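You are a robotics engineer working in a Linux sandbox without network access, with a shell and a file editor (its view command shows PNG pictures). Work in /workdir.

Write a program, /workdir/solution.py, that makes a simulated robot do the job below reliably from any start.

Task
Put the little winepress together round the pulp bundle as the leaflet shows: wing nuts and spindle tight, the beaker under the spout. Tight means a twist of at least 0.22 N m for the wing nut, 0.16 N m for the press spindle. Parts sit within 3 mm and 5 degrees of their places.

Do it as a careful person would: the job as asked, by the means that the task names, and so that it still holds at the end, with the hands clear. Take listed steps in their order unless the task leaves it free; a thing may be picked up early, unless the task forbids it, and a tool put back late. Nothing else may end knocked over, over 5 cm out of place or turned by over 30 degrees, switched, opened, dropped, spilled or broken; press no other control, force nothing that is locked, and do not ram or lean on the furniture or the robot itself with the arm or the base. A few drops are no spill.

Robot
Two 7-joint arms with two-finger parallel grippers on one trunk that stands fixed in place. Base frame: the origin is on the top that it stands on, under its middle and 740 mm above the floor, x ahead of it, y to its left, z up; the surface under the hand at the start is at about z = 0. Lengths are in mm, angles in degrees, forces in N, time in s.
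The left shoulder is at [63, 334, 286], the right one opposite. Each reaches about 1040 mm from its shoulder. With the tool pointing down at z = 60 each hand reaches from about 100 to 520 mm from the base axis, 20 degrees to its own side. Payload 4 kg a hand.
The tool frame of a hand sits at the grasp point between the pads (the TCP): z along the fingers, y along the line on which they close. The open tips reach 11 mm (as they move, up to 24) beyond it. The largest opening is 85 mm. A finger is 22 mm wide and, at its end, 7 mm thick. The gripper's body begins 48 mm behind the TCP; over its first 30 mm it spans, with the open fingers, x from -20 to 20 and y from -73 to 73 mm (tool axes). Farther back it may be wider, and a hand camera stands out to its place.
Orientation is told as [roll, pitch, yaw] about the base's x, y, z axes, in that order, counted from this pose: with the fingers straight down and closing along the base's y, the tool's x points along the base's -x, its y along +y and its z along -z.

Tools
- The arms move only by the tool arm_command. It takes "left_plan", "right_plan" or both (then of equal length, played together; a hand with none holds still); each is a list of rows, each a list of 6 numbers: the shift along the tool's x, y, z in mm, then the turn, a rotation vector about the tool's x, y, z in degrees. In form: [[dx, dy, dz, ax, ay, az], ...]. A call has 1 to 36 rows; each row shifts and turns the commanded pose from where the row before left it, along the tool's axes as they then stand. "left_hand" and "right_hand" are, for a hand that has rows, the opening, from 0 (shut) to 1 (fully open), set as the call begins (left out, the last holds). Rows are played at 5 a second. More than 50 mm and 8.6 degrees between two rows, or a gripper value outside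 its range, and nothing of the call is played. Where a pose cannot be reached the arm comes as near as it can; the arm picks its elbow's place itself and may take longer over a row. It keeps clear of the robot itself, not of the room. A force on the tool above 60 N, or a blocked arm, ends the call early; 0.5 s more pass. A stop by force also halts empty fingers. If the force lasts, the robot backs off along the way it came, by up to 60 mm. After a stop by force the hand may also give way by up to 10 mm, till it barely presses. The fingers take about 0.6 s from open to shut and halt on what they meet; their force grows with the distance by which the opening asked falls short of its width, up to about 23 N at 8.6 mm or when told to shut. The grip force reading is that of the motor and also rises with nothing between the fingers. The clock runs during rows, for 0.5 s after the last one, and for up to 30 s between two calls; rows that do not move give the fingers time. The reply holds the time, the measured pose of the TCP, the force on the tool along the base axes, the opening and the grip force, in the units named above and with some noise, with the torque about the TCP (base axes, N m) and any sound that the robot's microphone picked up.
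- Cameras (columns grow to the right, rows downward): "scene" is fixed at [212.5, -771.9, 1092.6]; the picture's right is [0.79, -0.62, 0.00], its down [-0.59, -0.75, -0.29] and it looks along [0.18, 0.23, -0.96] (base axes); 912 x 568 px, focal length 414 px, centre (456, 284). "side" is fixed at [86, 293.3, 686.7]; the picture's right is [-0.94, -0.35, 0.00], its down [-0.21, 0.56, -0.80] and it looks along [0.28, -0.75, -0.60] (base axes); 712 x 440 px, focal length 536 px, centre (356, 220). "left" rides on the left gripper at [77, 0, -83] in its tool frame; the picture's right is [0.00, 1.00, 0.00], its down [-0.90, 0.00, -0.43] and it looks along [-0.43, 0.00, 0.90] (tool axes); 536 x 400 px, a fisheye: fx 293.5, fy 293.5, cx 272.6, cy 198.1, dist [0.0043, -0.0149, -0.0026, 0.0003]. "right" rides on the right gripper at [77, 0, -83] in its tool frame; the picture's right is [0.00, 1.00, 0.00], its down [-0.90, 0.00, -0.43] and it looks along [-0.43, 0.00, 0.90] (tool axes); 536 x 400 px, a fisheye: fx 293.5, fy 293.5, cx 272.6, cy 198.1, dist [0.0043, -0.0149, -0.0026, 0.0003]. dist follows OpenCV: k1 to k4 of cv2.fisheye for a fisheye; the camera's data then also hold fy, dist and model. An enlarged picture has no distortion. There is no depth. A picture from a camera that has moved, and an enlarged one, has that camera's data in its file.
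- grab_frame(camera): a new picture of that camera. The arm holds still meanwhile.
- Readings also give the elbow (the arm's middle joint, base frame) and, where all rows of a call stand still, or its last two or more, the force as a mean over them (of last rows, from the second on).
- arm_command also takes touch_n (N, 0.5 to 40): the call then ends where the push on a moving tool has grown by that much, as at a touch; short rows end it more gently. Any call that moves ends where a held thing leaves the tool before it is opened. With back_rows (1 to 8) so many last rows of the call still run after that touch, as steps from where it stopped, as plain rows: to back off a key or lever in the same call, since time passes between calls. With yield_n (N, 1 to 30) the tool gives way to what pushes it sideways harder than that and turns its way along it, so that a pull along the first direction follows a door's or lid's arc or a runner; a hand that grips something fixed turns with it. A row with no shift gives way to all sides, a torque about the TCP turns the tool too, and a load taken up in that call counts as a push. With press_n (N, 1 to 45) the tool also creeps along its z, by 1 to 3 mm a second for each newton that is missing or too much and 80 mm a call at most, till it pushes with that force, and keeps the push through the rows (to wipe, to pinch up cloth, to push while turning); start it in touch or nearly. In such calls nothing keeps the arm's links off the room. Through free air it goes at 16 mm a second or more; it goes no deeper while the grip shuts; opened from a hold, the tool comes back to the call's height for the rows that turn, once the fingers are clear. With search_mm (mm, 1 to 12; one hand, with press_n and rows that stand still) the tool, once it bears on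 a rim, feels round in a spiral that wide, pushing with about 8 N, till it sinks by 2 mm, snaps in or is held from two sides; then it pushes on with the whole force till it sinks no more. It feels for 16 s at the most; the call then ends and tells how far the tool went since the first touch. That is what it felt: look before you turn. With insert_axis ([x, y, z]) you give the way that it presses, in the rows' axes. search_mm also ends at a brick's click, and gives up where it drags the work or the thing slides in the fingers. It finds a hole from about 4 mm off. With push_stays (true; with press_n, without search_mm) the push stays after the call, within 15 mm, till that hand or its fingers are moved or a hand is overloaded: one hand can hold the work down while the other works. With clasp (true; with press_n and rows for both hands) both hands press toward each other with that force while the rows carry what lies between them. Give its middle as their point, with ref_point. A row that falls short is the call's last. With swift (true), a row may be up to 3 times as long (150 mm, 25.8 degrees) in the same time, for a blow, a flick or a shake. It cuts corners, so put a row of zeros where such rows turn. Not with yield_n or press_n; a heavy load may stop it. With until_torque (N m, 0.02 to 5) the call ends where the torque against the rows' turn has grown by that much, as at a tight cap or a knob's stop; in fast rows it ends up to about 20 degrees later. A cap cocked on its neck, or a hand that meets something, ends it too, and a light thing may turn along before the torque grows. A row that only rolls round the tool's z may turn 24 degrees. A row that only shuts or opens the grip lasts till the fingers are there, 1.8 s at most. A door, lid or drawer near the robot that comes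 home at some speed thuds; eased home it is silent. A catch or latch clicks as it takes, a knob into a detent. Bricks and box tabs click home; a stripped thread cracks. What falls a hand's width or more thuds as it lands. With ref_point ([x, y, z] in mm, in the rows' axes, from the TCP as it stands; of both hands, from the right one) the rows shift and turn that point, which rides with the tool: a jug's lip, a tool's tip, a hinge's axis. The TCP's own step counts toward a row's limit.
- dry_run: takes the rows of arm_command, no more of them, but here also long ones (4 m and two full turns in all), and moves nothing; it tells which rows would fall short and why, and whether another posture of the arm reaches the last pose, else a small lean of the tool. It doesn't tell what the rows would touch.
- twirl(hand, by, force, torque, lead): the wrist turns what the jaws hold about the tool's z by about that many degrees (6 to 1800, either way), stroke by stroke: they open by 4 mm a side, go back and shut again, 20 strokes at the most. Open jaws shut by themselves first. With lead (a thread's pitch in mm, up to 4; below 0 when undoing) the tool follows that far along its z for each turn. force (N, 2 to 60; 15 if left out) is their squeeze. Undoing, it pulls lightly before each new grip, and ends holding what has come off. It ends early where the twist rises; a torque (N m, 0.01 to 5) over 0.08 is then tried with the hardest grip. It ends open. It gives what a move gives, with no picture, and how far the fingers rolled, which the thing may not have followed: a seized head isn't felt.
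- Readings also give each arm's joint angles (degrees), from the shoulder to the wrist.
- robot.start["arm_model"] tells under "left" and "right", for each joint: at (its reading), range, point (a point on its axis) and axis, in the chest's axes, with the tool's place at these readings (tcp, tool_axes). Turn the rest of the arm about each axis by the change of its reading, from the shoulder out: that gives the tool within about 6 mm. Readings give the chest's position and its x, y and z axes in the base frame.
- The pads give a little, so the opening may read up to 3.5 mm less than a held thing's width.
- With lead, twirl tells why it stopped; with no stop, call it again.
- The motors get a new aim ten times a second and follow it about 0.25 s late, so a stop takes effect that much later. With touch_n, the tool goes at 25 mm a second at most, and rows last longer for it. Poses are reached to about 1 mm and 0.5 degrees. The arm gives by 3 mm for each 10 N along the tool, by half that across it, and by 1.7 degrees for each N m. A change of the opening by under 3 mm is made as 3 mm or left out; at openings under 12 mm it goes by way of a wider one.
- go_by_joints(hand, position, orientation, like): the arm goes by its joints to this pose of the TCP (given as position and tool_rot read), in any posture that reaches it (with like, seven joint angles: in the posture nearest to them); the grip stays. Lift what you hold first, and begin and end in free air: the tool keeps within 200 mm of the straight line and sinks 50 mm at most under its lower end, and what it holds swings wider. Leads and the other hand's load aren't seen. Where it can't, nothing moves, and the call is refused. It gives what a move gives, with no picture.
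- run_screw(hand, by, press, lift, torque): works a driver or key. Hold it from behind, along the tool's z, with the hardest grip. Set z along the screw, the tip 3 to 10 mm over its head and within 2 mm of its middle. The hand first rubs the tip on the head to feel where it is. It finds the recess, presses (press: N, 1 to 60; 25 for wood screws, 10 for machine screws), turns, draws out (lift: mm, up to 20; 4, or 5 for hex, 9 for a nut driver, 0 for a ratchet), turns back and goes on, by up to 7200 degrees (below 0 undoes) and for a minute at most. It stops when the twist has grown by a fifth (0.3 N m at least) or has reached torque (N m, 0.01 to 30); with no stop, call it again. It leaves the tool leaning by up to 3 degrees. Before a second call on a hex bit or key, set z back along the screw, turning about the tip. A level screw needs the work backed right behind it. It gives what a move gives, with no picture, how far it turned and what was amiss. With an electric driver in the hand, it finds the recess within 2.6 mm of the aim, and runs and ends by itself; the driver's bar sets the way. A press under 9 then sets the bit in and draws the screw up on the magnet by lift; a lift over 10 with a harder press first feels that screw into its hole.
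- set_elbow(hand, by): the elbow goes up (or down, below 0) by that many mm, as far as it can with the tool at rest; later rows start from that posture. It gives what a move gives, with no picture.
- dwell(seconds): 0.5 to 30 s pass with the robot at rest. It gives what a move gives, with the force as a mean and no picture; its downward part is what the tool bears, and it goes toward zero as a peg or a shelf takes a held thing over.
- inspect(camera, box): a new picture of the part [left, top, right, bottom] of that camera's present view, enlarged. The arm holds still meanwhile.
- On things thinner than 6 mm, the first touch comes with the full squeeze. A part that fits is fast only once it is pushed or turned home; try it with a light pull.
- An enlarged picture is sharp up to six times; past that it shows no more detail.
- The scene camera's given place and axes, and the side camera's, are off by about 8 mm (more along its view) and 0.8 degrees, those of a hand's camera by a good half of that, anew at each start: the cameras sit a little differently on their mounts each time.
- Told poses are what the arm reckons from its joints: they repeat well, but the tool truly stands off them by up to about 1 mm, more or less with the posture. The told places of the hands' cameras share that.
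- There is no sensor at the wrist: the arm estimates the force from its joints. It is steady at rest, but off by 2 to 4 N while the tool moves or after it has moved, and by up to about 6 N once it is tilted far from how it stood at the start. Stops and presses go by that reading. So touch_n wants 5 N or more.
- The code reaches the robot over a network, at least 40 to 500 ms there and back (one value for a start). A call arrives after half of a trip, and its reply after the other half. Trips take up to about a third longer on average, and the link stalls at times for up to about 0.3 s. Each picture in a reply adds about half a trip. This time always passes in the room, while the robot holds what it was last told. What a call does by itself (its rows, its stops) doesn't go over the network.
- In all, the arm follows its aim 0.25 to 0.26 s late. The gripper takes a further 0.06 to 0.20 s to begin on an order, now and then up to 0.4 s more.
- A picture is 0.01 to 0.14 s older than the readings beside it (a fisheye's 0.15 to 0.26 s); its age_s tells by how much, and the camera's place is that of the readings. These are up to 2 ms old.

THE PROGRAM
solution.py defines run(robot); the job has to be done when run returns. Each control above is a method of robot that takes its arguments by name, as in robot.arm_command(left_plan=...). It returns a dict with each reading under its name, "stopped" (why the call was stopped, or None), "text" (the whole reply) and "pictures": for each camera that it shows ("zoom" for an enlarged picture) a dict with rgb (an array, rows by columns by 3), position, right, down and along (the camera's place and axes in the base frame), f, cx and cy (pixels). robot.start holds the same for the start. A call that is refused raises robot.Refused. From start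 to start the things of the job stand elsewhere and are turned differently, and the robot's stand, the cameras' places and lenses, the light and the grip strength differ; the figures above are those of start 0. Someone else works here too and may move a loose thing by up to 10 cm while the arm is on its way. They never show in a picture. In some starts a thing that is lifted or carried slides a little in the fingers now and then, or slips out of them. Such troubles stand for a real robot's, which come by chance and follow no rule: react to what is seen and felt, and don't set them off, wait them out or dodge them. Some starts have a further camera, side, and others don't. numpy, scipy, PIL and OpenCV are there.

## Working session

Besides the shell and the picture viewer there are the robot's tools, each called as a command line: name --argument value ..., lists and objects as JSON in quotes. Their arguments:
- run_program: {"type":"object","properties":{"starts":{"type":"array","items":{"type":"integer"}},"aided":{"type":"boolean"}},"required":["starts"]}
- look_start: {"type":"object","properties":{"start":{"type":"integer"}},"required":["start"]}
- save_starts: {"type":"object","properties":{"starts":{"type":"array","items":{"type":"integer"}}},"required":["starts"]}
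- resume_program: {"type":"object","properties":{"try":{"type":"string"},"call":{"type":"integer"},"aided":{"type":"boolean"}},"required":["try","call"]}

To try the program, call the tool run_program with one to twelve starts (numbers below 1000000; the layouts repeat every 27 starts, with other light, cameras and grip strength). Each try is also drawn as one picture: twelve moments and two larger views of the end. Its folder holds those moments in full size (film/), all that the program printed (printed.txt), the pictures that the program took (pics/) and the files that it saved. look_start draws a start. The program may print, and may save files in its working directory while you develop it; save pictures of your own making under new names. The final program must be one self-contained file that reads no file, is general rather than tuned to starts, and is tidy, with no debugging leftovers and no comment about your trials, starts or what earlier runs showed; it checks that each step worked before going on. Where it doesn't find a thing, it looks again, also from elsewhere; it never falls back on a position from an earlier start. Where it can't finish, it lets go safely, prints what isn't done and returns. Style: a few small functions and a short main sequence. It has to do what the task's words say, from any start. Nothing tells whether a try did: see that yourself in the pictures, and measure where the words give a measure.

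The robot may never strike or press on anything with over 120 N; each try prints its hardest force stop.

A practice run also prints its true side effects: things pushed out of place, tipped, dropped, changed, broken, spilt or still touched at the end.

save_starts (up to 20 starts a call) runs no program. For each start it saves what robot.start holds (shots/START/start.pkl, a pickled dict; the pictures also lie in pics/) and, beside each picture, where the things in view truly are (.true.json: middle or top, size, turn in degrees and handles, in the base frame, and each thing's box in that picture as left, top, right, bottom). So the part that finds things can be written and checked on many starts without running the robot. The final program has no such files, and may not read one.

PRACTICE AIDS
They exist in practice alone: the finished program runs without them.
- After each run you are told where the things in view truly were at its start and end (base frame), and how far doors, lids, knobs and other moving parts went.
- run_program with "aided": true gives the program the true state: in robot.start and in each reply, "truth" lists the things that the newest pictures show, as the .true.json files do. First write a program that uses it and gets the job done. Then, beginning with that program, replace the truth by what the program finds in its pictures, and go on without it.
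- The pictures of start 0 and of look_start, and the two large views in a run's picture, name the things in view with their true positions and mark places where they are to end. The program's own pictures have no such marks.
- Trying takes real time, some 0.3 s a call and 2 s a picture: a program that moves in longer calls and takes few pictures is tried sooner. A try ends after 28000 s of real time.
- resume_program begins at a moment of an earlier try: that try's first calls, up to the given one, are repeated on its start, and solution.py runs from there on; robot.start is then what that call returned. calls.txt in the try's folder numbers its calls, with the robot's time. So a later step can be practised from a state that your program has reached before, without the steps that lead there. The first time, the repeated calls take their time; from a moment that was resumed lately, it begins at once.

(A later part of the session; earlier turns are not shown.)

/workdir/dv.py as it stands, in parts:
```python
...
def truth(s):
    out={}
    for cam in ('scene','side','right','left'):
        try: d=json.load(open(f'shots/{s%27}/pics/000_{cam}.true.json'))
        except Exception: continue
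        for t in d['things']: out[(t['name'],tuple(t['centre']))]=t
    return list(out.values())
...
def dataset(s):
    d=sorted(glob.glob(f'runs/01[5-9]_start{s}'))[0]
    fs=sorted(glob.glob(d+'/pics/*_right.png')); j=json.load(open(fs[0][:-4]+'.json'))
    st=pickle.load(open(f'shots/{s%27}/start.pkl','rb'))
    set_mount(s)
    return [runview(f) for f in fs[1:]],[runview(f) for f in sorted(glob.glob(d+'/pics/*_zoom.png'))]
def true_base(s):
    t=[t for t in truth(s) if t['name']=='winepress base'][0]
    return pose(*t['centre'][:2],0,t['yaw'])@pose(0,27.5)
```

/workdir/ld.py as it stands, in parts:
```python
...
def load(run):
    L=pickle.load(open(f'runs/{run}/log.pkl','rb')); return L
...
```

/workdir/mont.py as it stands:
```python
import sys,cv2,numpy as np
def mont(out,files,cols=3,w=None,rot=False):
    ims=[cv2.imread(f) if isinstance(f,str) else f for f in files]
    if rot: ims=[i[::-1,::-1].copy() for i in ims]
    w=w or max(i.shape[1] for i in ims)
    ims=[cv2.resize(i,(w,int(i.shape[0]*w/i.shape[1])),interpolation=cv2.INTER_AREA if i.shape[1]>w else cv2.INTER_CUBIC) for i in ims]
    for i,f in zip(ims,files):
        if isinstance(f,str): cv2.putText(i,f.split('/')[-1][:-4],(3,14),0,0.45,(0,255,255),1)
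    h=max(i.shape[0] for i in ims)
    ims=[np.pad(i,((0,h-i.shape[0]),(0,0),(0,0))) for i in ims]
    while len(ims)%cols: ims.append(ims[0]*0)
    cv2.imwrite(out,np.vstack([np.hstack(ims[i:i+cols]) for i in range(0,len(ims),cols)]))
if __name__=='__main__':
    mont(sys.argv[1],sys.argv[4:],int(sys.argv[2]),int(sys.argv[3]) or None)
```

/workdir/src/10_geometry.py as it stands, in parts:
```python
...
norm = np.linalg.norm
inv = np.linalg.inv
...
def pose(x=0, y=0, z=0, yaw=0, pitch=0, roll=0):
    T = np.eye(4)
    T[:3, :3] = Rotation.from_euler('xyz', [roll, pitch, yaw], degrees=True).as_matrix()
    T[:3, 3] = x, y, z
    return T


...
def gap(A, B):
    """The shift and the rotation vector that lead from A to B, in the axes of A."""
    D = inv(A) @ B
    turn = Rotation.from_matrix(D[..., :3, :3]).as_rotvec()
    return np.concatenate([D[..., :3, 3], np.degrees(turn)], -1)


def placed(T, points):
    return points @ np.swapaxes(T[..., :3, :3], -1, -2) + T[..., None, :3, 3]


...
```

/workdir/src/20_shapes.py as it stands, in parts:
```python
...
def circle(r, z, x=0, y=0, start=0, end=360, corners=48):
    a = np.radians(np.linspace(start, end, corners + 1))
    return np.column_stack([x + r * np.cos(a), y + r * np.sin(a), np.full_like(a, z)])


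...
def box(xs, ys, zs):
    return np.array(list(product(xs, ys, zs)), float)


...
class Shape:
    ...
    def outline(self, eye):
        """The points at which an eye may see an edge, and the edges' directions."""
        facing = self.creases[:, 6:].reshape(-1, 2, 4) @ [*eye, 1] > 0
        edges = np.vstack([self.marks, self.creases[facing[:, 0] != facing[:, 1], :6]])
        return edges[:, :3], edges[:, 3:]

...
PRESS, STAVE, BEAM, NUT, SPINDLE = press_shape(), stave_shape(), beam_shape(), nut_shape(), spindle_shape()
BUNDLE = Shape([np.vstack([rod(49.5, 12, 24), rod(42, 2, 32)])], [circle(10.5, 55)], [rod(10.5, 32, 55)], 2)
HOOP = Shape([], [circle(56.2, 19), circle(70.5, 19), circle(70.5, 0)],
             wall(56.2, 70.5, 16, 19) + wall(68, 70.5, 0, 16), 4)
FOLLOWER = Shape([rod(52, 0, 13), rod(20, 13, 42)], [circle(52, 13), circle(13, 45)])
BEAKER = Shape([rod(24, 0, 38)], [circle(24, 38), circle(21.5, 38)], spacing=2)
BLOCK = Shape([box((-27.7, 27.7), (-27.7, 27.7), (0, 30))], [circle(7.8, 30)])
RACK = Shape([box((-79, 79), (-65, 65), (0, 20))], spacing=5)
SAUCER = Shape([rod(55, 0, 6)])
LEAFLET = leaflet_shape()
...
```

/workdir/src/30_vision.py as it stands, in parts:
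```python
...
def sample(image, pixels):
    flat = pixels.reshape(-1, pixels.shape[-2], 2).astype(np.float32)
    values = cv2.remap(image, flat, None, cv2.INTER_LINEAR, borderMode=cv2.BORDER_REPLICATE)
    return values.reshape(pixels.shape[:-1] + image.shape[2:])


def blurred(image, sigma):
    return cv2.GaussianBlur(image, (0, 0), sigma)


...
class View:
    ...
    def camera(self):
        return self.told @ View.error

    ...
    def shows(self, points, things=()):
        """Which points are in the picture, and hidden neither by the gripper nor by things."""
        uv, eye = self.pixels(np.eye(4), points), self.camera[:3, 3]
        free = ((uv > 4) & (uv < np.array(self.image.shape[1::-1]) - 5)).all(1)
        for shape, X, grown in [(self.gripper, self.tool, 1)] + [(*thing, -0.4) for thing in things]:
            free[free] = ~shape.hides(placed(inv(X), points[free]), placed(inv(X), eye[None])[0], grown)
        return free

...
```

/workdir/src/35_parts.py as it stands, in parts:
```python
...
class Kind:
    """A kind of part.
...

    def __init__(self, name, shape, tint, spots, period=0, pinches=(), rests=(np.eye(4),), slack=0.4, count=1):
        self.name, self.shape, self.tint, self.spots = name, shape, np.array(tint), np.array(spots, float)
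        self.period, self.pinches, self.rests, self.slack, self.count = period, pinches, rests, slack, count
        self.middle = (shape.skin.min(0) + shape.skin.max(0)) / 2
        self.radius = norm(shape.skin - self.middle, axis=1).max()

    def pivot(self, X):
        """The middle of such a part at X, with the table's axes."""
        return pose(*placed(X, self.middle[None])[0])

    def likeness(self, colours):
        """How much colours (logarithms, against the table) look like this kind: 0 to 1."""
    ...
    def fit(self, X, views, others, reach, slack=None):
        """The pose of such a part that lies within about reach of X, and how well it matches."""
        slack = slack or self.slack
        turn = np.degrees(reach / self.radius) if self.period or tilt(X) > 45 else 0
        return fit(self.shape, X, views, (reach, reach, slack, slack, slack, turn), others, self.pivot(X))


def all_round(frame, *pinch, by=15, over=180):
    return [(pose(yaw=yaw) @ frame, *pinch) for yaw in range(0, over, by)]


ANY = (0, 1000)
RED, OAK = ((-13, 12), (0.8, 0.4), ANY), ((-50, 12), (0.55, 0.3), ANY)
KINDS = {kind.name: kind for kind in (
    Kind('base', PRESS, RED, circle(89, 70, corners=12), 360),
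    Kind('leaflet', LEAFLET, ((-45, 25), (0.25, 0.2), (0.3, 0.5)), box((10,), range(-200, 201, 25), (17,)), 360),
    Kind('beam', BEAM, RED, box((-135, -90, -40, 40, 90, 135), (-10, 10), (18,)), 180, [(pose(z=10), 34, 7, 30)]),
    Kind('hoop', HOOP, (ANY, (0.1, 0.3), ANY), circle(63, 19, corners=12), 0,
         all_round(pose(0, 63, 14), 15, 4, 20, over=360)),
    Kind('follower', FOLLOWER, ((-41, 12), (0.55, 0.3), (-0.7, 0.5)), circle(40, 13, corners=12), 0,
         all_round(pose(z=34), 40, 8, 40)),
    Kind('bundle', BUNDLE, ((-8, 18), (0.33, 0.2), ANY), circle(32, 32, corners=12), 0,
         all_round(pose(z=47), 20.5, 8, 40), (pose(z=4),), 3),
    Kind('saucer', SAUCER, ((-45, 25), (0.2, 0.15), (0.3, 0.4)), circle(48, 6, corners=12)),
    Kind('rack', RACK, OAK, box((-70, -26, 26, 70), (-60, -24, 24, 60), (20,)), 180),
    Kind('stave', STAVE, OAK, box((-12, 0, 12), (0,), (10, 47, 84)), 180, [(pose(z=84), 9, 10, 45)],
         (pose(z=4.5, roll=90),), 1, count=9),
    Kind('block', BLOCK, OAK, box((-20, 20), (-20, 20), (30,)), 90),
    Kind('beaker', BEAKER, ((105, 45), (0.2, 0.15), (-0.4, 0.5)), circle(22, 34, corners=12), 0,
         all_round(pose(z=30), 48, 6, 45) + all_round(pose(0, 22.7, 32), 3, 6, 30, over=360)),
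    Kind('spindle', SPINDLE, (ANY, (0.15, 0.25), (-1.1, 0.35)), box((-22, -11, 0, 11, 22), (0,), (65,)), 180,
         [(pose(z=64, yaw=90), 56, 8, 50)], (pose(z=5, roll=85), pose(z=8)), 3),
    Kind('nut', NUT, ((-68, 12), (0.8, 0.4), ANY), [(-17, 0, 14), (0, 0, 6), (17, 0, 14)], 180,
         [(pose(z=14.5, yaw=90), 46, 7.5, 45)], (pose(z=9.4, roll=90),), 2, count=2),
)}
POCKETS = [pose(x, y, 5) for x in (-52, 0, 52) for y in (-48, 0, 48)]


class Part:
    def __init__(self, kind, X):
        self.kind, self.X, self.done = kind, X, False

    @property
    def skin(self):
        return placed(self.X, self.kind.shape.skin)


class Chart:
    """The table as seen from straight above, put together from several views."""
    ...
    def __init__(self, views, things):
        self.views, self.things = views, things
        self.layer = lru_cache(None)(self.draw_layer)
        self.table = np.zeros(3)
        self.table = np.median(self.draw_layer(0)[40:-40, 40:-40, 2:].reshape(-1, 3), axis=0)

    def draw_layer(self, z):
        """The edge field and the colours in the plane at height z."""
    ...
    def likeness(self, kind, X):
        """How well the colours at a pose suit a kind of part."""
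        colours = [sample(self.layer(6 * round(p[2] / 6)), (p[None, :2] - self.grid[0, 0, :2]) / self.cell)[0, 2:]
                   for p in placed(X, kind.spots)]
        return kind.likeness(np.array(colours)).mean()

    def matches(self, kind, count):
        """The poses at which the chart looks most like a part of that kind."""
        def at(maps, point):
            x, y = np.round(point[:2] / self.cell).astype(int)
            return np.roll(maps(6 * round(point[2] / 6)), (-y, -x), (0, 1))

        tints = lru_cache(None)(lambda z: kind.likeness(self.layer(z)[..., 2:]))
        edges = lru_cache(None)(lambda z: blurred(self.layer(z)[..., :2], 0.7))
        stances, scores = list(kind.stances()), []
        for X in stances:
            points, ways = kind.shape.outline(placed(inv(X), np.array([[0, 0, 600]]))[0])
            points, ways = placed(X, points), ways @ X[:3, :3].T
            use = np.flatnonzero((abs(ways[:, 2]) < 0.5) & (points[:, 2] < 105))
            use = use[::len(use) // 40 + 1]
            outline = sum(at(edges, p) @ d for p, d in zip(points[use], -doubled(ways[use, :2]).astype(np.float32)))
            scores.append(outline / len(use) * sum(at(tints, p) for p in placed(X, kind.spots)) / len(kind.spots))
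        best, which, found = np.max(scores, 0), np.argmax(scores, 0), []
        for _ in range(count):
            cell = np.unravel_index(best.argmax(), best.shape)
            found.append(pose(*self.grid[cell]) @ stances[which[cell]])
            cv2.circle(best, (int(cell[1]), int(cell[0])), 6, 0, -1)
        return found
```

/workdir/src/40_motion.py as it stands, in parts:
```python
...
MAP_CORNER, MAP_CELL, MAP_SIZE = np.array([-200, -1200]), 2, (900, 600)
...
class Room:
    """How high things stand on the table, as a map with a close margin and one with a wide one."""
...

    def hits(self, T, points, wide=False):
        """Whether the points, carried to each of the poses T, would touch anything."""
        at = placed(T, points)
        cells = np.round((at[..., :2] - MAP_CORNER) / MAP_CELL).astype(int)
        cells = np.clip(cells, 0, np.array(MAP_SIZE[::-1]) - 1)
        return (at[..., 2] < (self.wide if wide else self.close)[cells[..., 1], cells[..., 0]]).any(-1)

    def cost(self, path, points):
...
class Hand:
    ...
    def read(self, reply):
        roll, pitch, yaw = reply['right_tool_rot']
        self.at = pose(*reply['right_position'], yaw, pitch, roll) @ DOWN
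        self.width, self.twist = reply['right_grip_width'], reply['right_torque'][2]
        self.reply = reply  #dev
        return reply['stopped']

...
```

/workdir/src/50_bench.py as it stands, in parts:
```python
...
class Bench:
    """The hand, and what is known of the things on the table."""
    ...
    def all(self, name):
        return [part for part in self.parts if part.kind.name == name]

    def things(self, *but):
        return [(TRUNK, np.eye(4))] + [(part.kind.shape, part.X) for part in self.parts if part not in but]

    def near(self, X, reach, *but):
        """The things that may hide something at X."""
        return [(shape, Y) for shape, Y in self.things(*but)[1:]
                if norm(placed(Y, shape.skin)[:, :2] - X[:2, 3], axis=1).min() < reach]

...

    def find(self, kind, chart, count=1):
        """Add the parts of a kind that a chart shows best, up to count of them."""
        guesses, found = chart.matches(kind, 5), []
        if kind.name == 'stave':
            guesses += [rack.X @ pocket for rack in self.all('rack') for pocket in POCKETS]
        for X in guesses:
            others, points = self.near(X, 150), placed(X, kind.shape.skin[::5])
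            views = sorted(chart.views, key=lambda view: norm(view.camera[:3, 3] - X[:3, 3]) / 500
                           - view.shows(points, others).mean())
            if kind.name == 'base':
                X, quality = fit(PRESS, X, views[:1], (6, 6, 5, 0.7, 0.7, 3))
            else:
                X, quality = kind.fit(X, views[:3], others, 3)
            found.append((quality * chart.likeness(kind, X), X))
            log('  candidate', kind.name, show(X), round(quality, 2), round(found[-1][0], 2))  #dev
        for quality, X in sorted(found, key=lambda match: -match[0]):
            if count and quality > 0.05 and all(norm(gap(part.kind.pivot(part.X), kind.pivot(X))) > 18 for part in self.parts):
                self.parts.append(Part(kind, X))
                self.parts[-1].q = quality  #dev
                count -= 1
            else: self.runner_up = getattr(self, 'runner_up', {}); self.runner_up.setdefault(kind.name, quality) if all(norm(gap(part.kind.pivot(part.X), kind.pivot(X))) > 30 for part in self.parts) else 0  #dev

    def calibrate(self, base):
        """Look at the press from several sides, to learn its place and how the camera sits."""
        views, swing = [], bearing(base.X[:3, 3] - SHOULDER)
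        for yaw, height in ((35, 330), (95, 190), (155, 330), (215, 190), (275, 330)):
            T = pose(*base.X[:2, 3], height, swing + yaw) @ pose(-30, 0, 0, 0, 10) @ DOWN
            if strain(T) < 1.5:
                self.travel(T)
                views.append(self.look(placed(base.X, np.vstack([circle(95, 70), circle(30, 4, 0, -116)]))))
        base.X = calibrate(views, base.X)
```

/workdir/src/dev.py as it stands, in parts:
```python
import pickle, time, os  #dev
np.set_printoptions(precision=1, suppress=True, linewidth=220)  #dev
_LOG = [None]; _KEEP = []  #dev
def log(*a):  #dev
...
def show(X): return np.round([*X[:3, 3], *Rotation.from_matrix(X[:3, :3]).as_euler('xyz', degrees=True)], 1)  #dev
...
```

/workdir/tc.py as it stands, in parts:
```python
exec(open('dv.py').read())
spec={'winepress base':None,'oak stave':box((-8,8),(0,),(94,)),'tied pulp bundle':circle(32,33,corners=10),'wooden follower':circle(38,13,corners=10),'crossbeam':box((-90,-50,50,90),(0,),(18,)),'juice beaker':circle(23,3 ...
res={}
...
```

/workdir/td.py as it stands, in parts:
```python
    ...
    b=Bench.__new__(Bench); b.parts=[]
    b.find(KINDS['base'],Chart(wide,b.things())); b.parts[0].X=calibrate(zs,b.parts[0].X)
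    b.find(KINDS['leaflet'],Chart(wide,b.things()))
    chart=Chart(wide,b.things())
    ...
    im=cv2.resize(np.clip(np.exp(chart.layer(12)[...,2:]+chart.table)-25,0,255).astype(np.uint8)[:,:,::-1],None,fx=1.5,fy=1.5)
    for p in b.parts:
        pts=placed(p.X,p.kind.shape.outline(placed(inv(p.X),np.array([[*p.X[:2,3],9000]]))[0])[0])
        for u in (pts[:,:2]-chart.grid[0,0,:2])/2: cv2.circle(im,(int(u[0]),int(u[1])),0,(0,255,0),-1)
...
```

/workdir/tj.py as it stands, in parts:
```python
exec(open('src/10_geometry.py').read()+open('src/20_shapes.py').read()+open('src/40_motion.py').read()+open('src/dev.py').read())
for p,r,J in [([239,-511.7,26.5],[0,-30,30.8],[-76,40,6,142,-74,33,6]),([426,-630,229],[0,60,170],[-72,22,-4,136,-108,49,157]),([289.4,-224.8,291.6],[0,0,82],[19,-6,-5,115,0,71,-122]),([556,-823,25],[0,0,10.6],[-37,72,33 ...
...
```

View /workdir/my/m1.png

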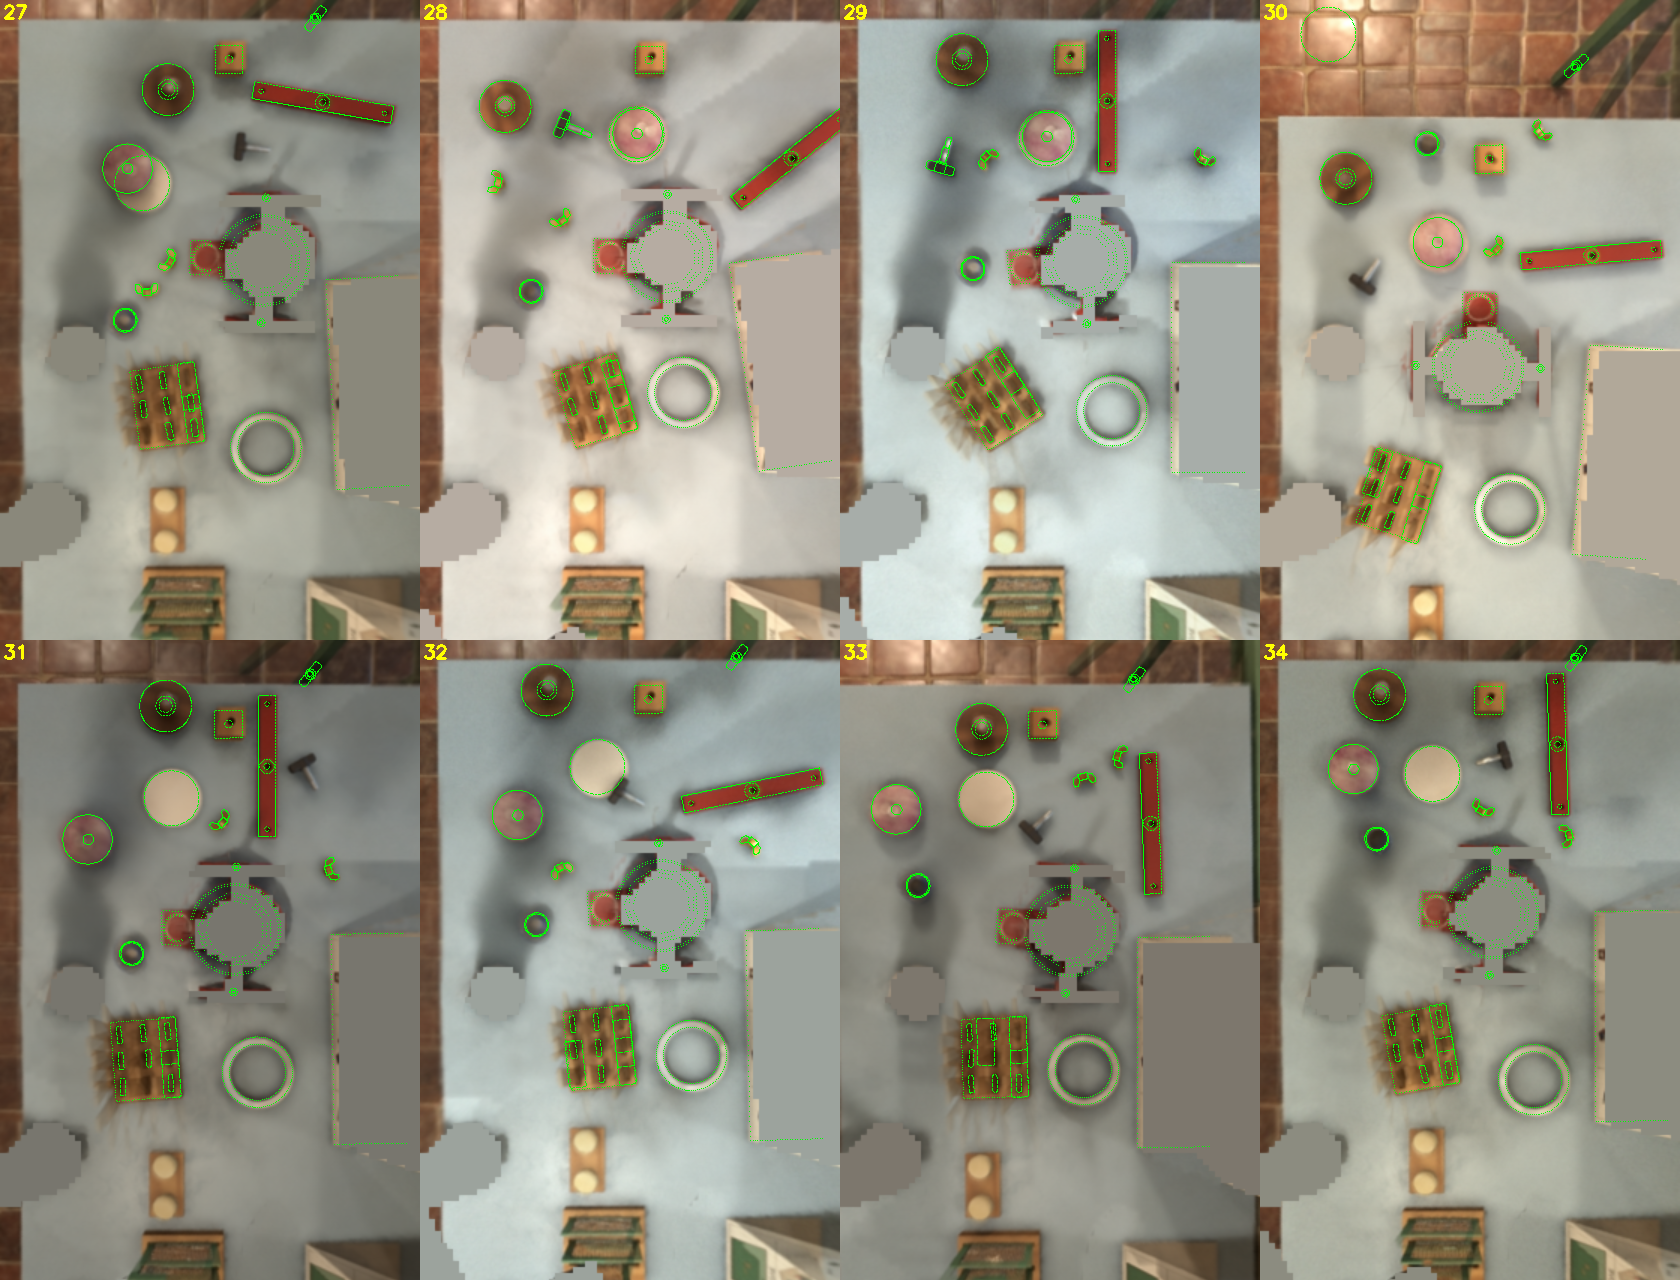

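```bash
cd /workdir; python3 - <<'E'
s=open('src/35_parts.py').read()
s=s.replace('''        self.table = np.median(self.draw_layer(0)[40:-40, 40:-40, 2:].reshape(-1, 3), axis=0)
''','''        self.table = np.median(self.draw_layer(0)[60:-60, 20:-80, 2:].reshape(-1, 3), axis=0)
        bare = blurred((np.ptp(self.layer(0)[..., 2:], axis=2) < 0.18).astype(np.float32), 4) > 0.8
        patches = cv2.findContours(bare.astype(np.uint8), cv2.RETR_EXTERNAL, cv2.CHAIN_APPROX_SIMPLE)[0]
        self.top = cv2.fillConvexPoly(np.zeros(bare.shape), cv2.convexHull(max(patches, key=cv2.contourArea)), 1)
''')
s=s.replace('''    def matches(self, kind, count):
        """The poses at which the chart looks most like a part of that kind."""''','''    def matches(self, kind, room, count):
        """The free places at which the chart looks most like a part of that kind."""''')
s=s.replace("best, which, found = np.max(scores, 0), np.argmax(scores, 0), []","best, which, found = np.max(scores, 0) * self.top * (room.height(self.grid) < 10), np.argmax(scores, 0), []")
s=s.replace("(pose(z=5, roll=85), pose(z=8)), 3)","(pose(z=5, roll=85),), 3)")
s=s.replace("POCKETS = [pose(x, y, 5) for x in (-52, 0, 52) for y in (-48, 0, 48)]","HOLDERS = {'stave': ('rack', [pose(x, y, 5) for x in (-52, 0, 52) for y in (-48, 0, 48)]),\n           'spindle': ('block', [pose(z=5, yaw=yaw) for yaw in range(0, 180, 15)])}")
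open('src/35_parts.py','w').write(s)
s=open('src/40_motion.py').read()
s=s.replace('''    def hits(self, T, points, wide=False):
        """Whether the points, carried to each of the poses T, would touch anything."""
        at = placed(T, points)
        cells = np.round((at[..., :2] - MAP_CORNER) / MAP_CELL).astype(int)
        cells = np.clip(cells, 0, np.array(MAP_SIZE[::-1]) - 1)
        return (at[..., 2] < (self.wide if wide else self.close)[cells[..., 1], cells[..., 0]]).any(-1)
''','''    def height(self, points, wide=False):
        cells = np.round((points[..., :2] - MAP_CORNER) / MAP_CELL).astype(int)
        cells = np.clip(cells, 0, np.array(MAP_SIZE[::-1]) - 1)
        return (self.wide if wide else self.close)[cells[..., 1], cells[..., 0]]

    def hits(self, T, points, wide=False):
        """Whether the points, carried to each of the poses T, would touch anything."""
        at = placed(T, points)
        return (at[..., 2] < self.height(at, wide)).any(-1)
''')
open('src/40_motion.py','w').write(s)
s=open('src/50_bench.py').read()
s=s.replace('''        guesses, found = chart.matches(kind, 5), []
        if kind.name == 'stave':
            guesses += [rack.X @ pocket for rack in self.all('rack') for pocket in POCKETS]
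''','''        guesses, found = chart.matches(kind, Room(self.things()), 4), []
        holder, places = HOLDERS.get(kind.name, (None, ()))
        guesses += [part.X @ place for part in self.all(holder) for place in places]
''')
s=s.replace("norm(gap(part.kind.pivot(part.X), kind.pivot(X))) > 18 for part in self.parts)","norm(gap(part.kind.pivot(part.X), kind.pivot(X))) > 18 for part in self.all(kind.name))")
open('src/50_bench.py','w').write(s)
s=open('td.py').read()
s=s.replace("b.find(KINDS['base'],Chart(wide,b.things())); b.parts[0].X=calibrate(zs,b.parts[0].X)\n    b.find(KINDS['leaflet'],Chart(wide,b.things()))","c0=Chart(wide,b.things()); b.find(KINDS['base'],c0); b.find(KINDS['leaflet'],c0); b.parts[0].X=calibrate(zs,b.parts[0].X)")
s=s.replace("    for p in b.parts:\n        pts","    im[cv2.resize(chart.top,im.shape[1::-1])<.5]//=3\n    pickle.dump({p.kind.name:np.array([sample(chart.layer(6 * round(q[2] / 6)), (q[None, :2] - chart.grid[0, 0, :2]) / 3)[0, 2:] for q in placed(p.X, p.kind.spots)]) for p in b.parts},open(f'my/col{s%27}.pkl','wb'))\n    for p in b.parts:\n        pts")
open('td.py','w').write(s)
E
cat > tcol.py <<'E'
import pickle,glob,numpy as np
D={}
for f in glob.glob('my/col*.pkl'):
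    for k,c in pickle.load(open(f,'rb')).items(): D.setdefault(k,[]).append(c)
for k,l in D.items():
    r,g,b=np.vstack(l).T; P=lambda a:np.percentile(a,[5,25,50,75,95]).round(2).tolist()
    print(k,'hue',np.round(P(np.degrees(np.arctan2(b-g,r-g)))).tolist(),'sat',P(np.hypot(r-g,b-g)),'lum',P((r+g+b)/3))
E
(OMP_NUM_THREADS=1 python3 td.py 27 28 29 30 31 32 > my/a.txt 2>&1 &  OMP_NUM_THREADS=1 python3 td.py 33 34 35 36 37 38 > my/b.txt 2>&1; wait); cat my/a.txt my/b.txt; python3 tcol.py
```

```text
27 42 base 0.40/0.28 | leaf 0.32/0.17 | beam 0.51/0.27 | hoop 0.59/0.24 | foll 0.41/0.10 | bund 0.38/0.08 | sauc 0.12/0.00 | rack 0.39/0.26 | stav 0.26/0.26 | bloc 0.56/0.21 | beak 0.12/0.04 | spin 0.24/0.22 | nut 0.22/0.04
28 36 base 0.41/0.30 | leaf 0.30/0.15 | beam 0.55/0.31 | hoop 0.55/0.00 | foll 0.46/0.03 | bund 0.34/0.00 | sauc 0.08/0.07 | rack 0.37/0.22 | stav 0.22/0.20 | bloc 0.57/0.18 | beak 0.09/0.03 | spin 0.30/0.24 | nut 0.25/0.03
29 35 base 0.37/0.26 | leaf 0.21/0.13 | beam 0.53/0.24 | hoop 0.48/0.17 | foll 0.42/0.08 | bund 0.30/0.07 | sauc 0.07/0.05 | rack 0.32/0.21 | stav 0.26/0.24 E48 | bloc 0.51/0.16 | beak 0.12/0.07 | spin 0.33/0.21 | nut 0.27/0.02
30 36 base 0.34/0.23 | leaf 0.30/0.11 | beam 0.55/0.27 | hoop 0.54/0.00 | foll 0.50/0.00 | bund 0.29/0.00 | sauc 0.06/0.00 | rack 0.35/0.00 | stav 0.25/0.23 E48 | bloc 0.46/0.25 | beak 0.12/0.03 | spin 0.27/0.09 | nut 0.21/0.08
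31 32 base 0.36/0.24 | leaf 0.25/0.14 | beam 0.56/0.25 | hoop 0.58/0.00 | foll 0.33/0.06 | bund 0.41/0.08 | sauc 0.32/0.00 | rack 0.34/0.25 | stav 0.28/0.22 E8 | bloc 0.54/0.21 | beak 0.13/0.04 | spin 0.20/0.10 | nut 0.25/0.05
32 34 base 0.33/0.22 | leaf 0.27/0.13 | beam 0.54/0.25 | hoop 0.57/0.20 | foll 0.43/0.10 | bund 0.34/0.00 | sauc 0.26/0.11 | rack 0.38/0.26 | stav 0.26/0.24 | bloc 0.56/0.21 | beak 0.13/0.03 | spin 0.09/0.09 | nut 0.23/0.07
33 43 base 0.38/0.27 | leaf 0.28/0.00 | beam 0.52/0.23 | hoop 0.57/0.00 | foll 0.41/0.08 | bund 0.36/0.00 | sauc 0.34/0.00 | rack 0.36/0.26 | stav 0.26/0.24 E40 | bloc 0.54/0.21 | beak 0.16/0.04 | spin 0.18/0.08 | nut 0.24/0.04
34 35 base 0.32/0.25 | leaf 0.27/0.15 | beam 0.55/0.26 | hoop 0.54/0.00 | foll 0.40/0.09 | bund 0.35/0.00 | sauc 0.31/0.10 | rack 0.35/0.21 | stav 0.23/0.22 E51 | bloc 0.54/0.20 | beak 0.12/0.02 | spin 0.22/0.22 | nut 0.29/0.04
35 37 base 0.41/0.29 | leaf 0.27/0.13 | beam 0.60/0.30 | hoop 0.57/0.23 | foll 0.45/0.00 | bund 0.42/0.00 | sauc 0.08/0.08 | rack 0.35/0.11 | stav 0.24/0.21 E47 | bloc 0.46/0.19 | beak 0.13/0.02 | spin 0.23/0.13 | nut 0.27/0.05
36 36 base 0.32/0.22 | leaf 0.29/0.12 | beam 0.60/0.28 | hoop 0.60/0.24 | foll 0.50/0.00 | bund 0.40/0.00 | sauc 0.32/0.00 | rack 0.36/0.29 | stav 0.28/0.26 E48 | bloc 0.56/0.25 | beak 0.11/0.04 | spin 0.22/0.08 | nut 0.25/0.06
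37 33 base 0.35/0.22 | leaf 0.25/0.09 | beam 0.51/0.26 | hoop 0.52/0.00 | foll 0.46/0.00 | bund 0.29/0.00 | sauc 0.17/0.07 | rack 0.32/0.20 | stav 0.22/0.21 | bloc 0.49/0.21 | beak 0.09/0.03 | spin 0.21/0.21 | nut 0.21/0.04
38 36 base 0.33/0.20 | leaf 0.26/0.12 | beam 0.58/0.27 | hoop 0.56/0.00 | foll 0.36/0.07 | bund 0.30/0.00 | sauc 0.10/0.07 | rack 0.35/0.23 | stav 0.25/0.25 | bloc 0.52/0.22 | beak 0.18/0.04 | spin 0.27/0.22 | nut 0.27/0.05
base hue [-16.0, -14.0, -12.0, -11.0, -9.0] sat [0.36, 0.42, 0.48, 0.56, 0.6] lum [-0.66, -0.61, -0.5, -0.4, -0.27]
leaflet hue [-56.0, -51.0, -47.0, -45.0, -32.0] sat [0.07, 0.12, 0.14, 0.15, 0.23] lum [-0.41, -0.02, 0.06, 0.12, 0.17]
beam hue [-11.0, -10.0, -9.0, -8.0, -5.0] sat [0.64, 0.74, 0.78, 0.81, 0.84] lum [-0.78, -0.69, -0.62, -0.56, -0.51]
hoop hue [-80.0, -56.0, -49.0, -45.0, -22.0] sat [0.01, 0.04, 0.07, 0.1, 0.12] lum [0.03, 0.13, 0.18, 0.23, 0.3]
follower hue [-41.0, -39.0, -37.0, -35.0, -33.0] sat [0.35, 0.38, 0.41, 0.43, 0.46] lum [-0.9, -0.76, -0.67, -0.56, -0.45]
bundle hue [-24.0, -11.0, -5.0, 1.0, 9.0] sat [0.19, 0.23, 0.27, 0.31, 0.37] lum [-0.35, -0.23, -0.15, -0.05, 0.09]
saucer hue [-131.0, -56.0, -46.0, -43.0, 4.0] sat [0.01, 0.09, 0.14, 0.15, 0.21] lum [-0.28, -0.03, 0.11, 0.22, 0.31]
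rack hue [-54.0, -51.0, -49.0, -48.0, -46.0] sat [0.4, 0.42, 0.44, 0.45, 0.49] lum [-0.53, -0.42, -0.33, -0.24, -0.11]
stave hue [-57.0, -52.0, -51.0, -49.0, -46.0] sat [0.33, 0.38, 0.4, 0.43, 0.48] lum [-0.75, -0.57, -0.39, -0.19, -0.02]
block hue [-56.0, -53.0, -51.0, -48.0, -46.0] sat [0.46, 0.48, 0.5, 0.52, 0.54] lum [-0.43, -0.36, -0.28, -0.19, -0.06]
beaker hue [8.0, 37.0, 53.0, 68.0, 93.0] sat [0.04, 0.05, 0.06, 0.07, 0.09] lum [-0.6, -0.5, -0.42, -0.34, -0.24]
spindle hue [-119.0, -105.0, -33.0, -25.0, -16.0] sat [0.07, 0.09, 0.11, 0.15, 0.28] lum [-1.1, -1.01, -0.89, -0.81, -0.76]
nut hue [-71.0, -70.0, -67.0, -65.0, -64.0] sat [0.49, 0.57, 0.65, 0.7, 0.74] lum [-0.72, -0.5, -0.38, -0.28, -0.06]
```

```bash
cd /workdir; python3 - <<'E'
s=open('src/35_parts.py').read()
a=s.index('ANY = '); b=s.index('class Part')
s=s[:a]+'''ANY = (0, 1000)
OAK = (-51, 9), (0.44, 0.16), ANY
KINDS = {kind.name: kind for kind in (
    Kind('base', PRESS, ((-12, 10), (0.5, 0.2), ANY), circle(89, 70, corners=12), 360),
    Kind('leaflet', LEAFLET, ((-47, 20), (0.14, 0.1), (0.05, 0.4)), box((10,), range(-200, 201, 25), (17,)), 360),
    Kind('rack', RACK, OAK, box((-70, -26, 26, 70), (-60, -24, 24, 60), (20,)), 180),
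    Kind('block', BLOCK, OAK, box((-20, 20), (-20, 20), (30,)), 90),
    Kind('saucer', SAUCER, ((-46, 20), (0.14, 0.1), (0.15, 0.3)), circle(48, 6, corners=12)),
    Kind('beam', BEAM, ((-9, 10), (0.78, 0.25), ANY), box((-135, -90, -40, 40, 90, 135), (-10, 10), (18,)), 180,
         [(pose(z=10), 34, 7, 30)]),
    Kind('hoop', HOOP, (ANY, (0.07, 0.15), (0.15, 0.5)), circle(63, 19, corners=12), 0,
         all_round(pose(0, 63, 14), 15, 4, 20, over=360)),
    Kind('follower', FOLLOWER, ((-37, 10), (0.41, 0.15), (-0.67, 0.35)), circle(40, 13, corners=12), 0,
         all_round(pose(z=34), 40, 8, 40)),
    Kind('bundle', BUNDLE, ((-5, 18), (0.27, 0.12), ANY), circle(32, 32, corners=12), 0,
         all_round(pose(z=47), 20.5, 8, 40), (pose(z=4),), 3),
    Kind('stave', STAVE, OAK, box((-12, 0, 12), (0,), (10, 47, 84)), 180,
         [(pose(z=84), 9, 10, 45)], (pose(z=4.5, roll=90),), 1),
    Kind('beaker', BEAKER, ((60, 55), (0.08, 0.1), (-0.42, 0.25)), circle(22, 34, corners=12), 0,
         all_round(pose(z=30), 48, 6, 45) + all_round(pose(0, 22.7, 32), 3, 6, 30, over=360)),
    Kind('spindle', SPINDLE, (ANY, (0.11, 0.12), (-0.95, 0.25)), box((-22, -11, 0, 11, 22), (0,), (65,)), 180,
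         [(pose(z=64, yaw=90), 56, 8, 50)], (pose(z=5, roll=85),), 3),
    Kind('nut', NUT, ((-67, 10), (0.65, 0.25), ANY), [(-17, 0, 14), (0, 0, 6), (17, 0, 14)], 180,
         [(pose(z=14.5, yaw=90), 46, 7.5, 45)], (pose(z=9.4, roll=90),), 2),
)}
POCKETS = [pose(x, y, 5) for x in (-52, 0, 52) for y in (-48, 0, 48)]
IN_BLOCK = [pose(z=5, yaw=yaw) for yaw in range(0, 180, 15)]


'''+s[b:]
s=s.replace(", slack=0.4, count=1):",", slack=0.4):").replace("self.period, self.pinches, self.rests, self.slack, self.count = period, pinches, rests, slack, count","self.period, self.pinches, self.rests, self.slack = period, pinches, rests, slack")
open('src/35_parts.py','w').write(s)
s=open('src/50_bench.py').read()
a=s.index('    def find(self'); b=s.index('    def calibrate')
s=s[:a]+'''    def find(self, name, chart):
        """The pose at which a chart best shows a further part of that kind, or None."""
        kind, found = KINDS[name], [(0.06, None)]
        guesses = chart.matches(kind, Room(self.things()), 4)
        if name == 'spindle':
            guesses += [block.X @ place for block in self.all('block') for place in IN_BLOCK]
        for X in guesses:
            others, points = self.near(X, 150), placed(X, kind.shape.skin[::5])
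            views = sorted(chart.views, key=lambda view: norm(view.camera[:3, 3] - X[:3, 3]) / 500
                           - view.shows(points, others).mean())
            if name == 'base':
                X, quality = fit(PRESS, X, views[:1], (6, 6, 5, 0.7, 0.7, 3))
            else:
                X, quality = kind.fit(X, views[:3], others, 3)
            if all(norm(gap(kind.pivot(part.X), kind.pivot(X))) > 18 for part in self.all(name)):
                found.append((quality * chart.likeness(kind, X), X))
                log('  candidate', name, show(X), round(quality, 2), round(found[-1][0], 2))  #dev
        self.found = found  #dev
        return max(found, key=lambda match: match[0])[1]

'''+s[b:]
open('src/50_bench.py','w').write(s)
E
cat > td.py <<'E'
exec(open('dv.py').read())
import sys
names=dict(base='winepress base',stave='oak stave',bundle='tied pulp bundle',hoop='steel hoop',follower='wooden follower',beam='crossbeam',beaker='juice beaker')
def log(*a):
    if VERB: print(*a)
VERB='v' in sys.argv
for s in [int(a) for a in sys.argv[1:] if a!='v']:
    wide,zs=dataset(s); t=time.time(); out=[]
    b=Bench.__new__(Bench); b.parts=[]
    def add(n,c):
        X=b.find(n,c); k=KINDS[n]
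        if X is None: out.append(n+' NONE'); return
        b.parts.append(Part(k,X)); q=max(q for q,Y in b.found); r=max([0]+[q for q,Y in b.found if Y is not None and norm(gap(k.pivot(X),k.pivot(Y)))>30 ])
        err=max([norm(k.pivot(X)[:2,3]-t_['centre'][:2]) for t_ in truth(s) if t_['name']==names.get(n)]+[0])
        out.append(f"{n[:4]} {q:.2f}/{r:.2f}"+(f' E{err:.0f}' if err>4 and n!='base' else ''))
    c0=Chart(wide,b.things()); add('base',c0); add('leaflet',c0); b.parts[0].X=calibrate(zs,b.parts[0].X)
    chart=Chart(wide,b.things())
    for n in 'rack block saucer beam hoop follower bundle beaker spindle nut nut'.split(): add(n,chart)
    b.parts+=[Part(KINDS['stave'],b.all('rack')[0].X@P) for P in POCKETS]
    err=max(min(norm(p.X[:2,3]-t_['centre'][:2]) for p in b.all('stave')) for t_ in truth(s) if t_['name']=='oak stave')
    print(s,round(time.time()-t),' | '.join(out),'staves E%.1f'%err,flush=True)
    pickle.dump([(p.kind.name,p.X) for p in b.parts],open(f'my/parts{s%27}.pkl','wb'))
    im=cv2.resize(np.clip(np.exp(chart.layer(12)[...,2:]+chart.table)-25,0,255).astype(np.uint8)[:,:,::-1],None,fx=1.5,fy=1.5)
    im[cv2.resize(chart.top,im.shape[1::-1])<.5]//=3
    for p in b.parts:
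        pts=placed(p.X,p.kind.shape.outline(placed(inv(p.X),np.array([[*p.X[:2,3],9000]]))[0])[0])
        for u in (pts[:,:2]-chart.grid[0,0,:2])/2: cv2.circle(im,(int(u[0]),int(u[1])),0,(0,255,0),-1)
    cv2.putText(im,str(s),(3,18),0,0.6,(0,255,255),2); cv2.imwrite(f'my/chart{s%27}.png',im)
E
(OMP_NUM_THREADS=1 python3 td.py 27 28 29 30 31 32 > my/a.txt 2>&1 &  OMP_NUM_THREADS=1 python3 td.py 33 34 35 36 37 38 > my/b.txt 2>&1; wait); cat my/a.txt my/b.txt; python3 - <<'E'
import cv2,numpy as np
ims=[cv2.resize(cv2.imread(f'my/chart{s}.png')[:560],None,fx=.66,fy=.66,interpolation=cv2.INTER_AREA) for s in range(12)]
cv2.imwrite('my/m1.png',np.vstack([np.hstack(ims[:6]),np.hstack(ims[6:])]))
E
```

```text
27 29 base 0.48/0.37 | leaf 0.41/0.22 | rack 0.40/0.25 | bloc 0.52/0.21 | sauc 0.16/0.13 | beam 0.55/0.29 | hoop 0.57/0.00 | foll 0.51/0.04 | bund 0.38/0.08 | beak 0.29/0.05 | spin 0.27/0.21 | nut 0.26/0.24 | nut 0.24/0.01 staves E2.8
28 29 base 0.47/0.32 | leaf 0.39/0.19 | rack 0.38/0.22 | bloc 0.51/0.18 | sauc 0.08/0.08 | beam 0.59/0.31 | hoop 0.54/0.00 | foll 0.48/0.02 | bund 0.34/0.00 | beak 0.30/0.05 | spin 0.33/0.18 | nut 0.27/0.25 | nut 0.25/0.02 staves E1.9
29 27 base 0.43/0.30 | leaf 0.28/0.15 | rack 0.34/0.21 | bloc 0.46/0.17 | sauc 0.08/0.06 | beam 0.55/0.25 | hoop 0.46/0.00 | foll 0.44/0.02 | bund 0.30/0.00 | beak 0.34/0.04 | spin 0.32/0.20 | nut 0.28/0.28 | nut 0.28/0.02 staves E1.6
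30 22 base 0.45/0.31 | leaf 0.37/0.14 | rack 0.37/0.00 | bloc 0.41/0.25 | sauc 0.09/0.05 | beam 0.57/0.29 | hoop 0.52/0.00 | foll 0.49/0.00 | bund 0.30/0.00 | beak 0.25/0.03 | spin 0.32/0.01 | nut 0.29/0.23 | nut 0.23/0.06 staves E2.3
31 24 base 0.48/0.33 | leaf 0.34/0.20 | rack 0.35/0.24 | bloc 0.52/0.21 | sauc 0.32/0.11 | beam 0.59/0.25 | hoop 0.56/0.00 | foll 0.41/0.01 | bund 0.43/0.00 | beak 0.34/0.04 | spin 0.24/0.14 | nut 0.29/0.27 | nut 0.27/0.04 staves E1.5
32 27 base 0.43/0.30 | leaf 0.33/0.16 | rack 0.40/0.26 | bloc 0.50/0.21 | sauc 0.30/0.12 | beam 0.56/0.26 | hoop 0.55/0.00 | foll 0.46/0.02 | bund 0.34/0.00 | beak 0.29/0.05 | spin 0.26/0.14 | nut 0.25/0.24 | nut 0.24/0.05 staves E2.5
33 31 base 0.48/0.35 | leaf 0.35/0.20 | rack 0.37/0.24 | bloc 0.50/0.20 | sauc 0.32/0.01 | beam 0.55/0.25 | hoop 0.56/0.20 | foll 0.47/0.00 | bund 0.37/0.00 | beak 0.30/0.06 | spin 0.18/0.16 | nut 0.32/0.26 | nut 0.26/0.00 staves E2.6
34 32 base 0.43/0.31 | leaf 0.35/0.20 | rack 0.36/0.20 | bloc 0.49/0.20 | sauc 0.34/0.11 | beam 0.56/0.27 | hoop 0.51/0.00 | foll 0.47/0.02 | bund 0.35/0.00 | beak 0.23/0.03 | spin 0.27/0.17 | nut 0.29/0.28 | nut 0.28/0.04 staves E2.9
35 27 base 0.50/0.35 | leaf 0.34/0.16 | rack 0.35/0.11 | bloc 0.39/0.19 | sauc 0.08/0.06 | beam 0.58/0.29 | hoop 0.56/0.18 | foll 0.46/0.00 | bund 0.39/0.00 | beak 0.36/0.05 | spin 0.29/0.16 | nut 0.28/0.26 | nut 0.26/0.03 staves E3.6
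36 25 base 0.43/0.30 | leaf 0.36/0.14 | rack 0.37/0.28 | bloc 0.49/0.25 | sauc 0.34/0.14 | beam 0.63/0.31 | hoop 0.59/0.00 | foll 0.56/0.00 | bund 0.39/0.06 | beak 0.34/0.05 | spin 0.27/0.10 | nut 0.28/0.27 | nut 0.27/0.02 staves E1.3
37 25 base 0.45/0.29 | leaf 0.31/0.12 | rack 0.33/0.20 | bloc 0.48/0.22 | sauc 0.12/0.08 | beam 0.56/0.27 | hoop 0.50/0.00 | foll 0.50/0.00 | bund 0.29/0.00 | beak 0.26/0.04 | spin 0.26/0.14 | nut 0.28/0.20 | nut 0.20/0.04 staves E3.5
38 27 base 0.46/0.28 | leaf 0.35/0.16 | rack 0.36/0.22 | bloc 0.50/0.22 | sauc 0.11/0.08 | beam 0.60/0.26 | hoop 0.55/0.21 | foll 0.42/0.00 | bund 0.31/0.00 | beak 0.23/0.05 | spin 0.26/0.21 | nut 0.29/0.28 | nut 0.28/0.01 staves E2.6
```

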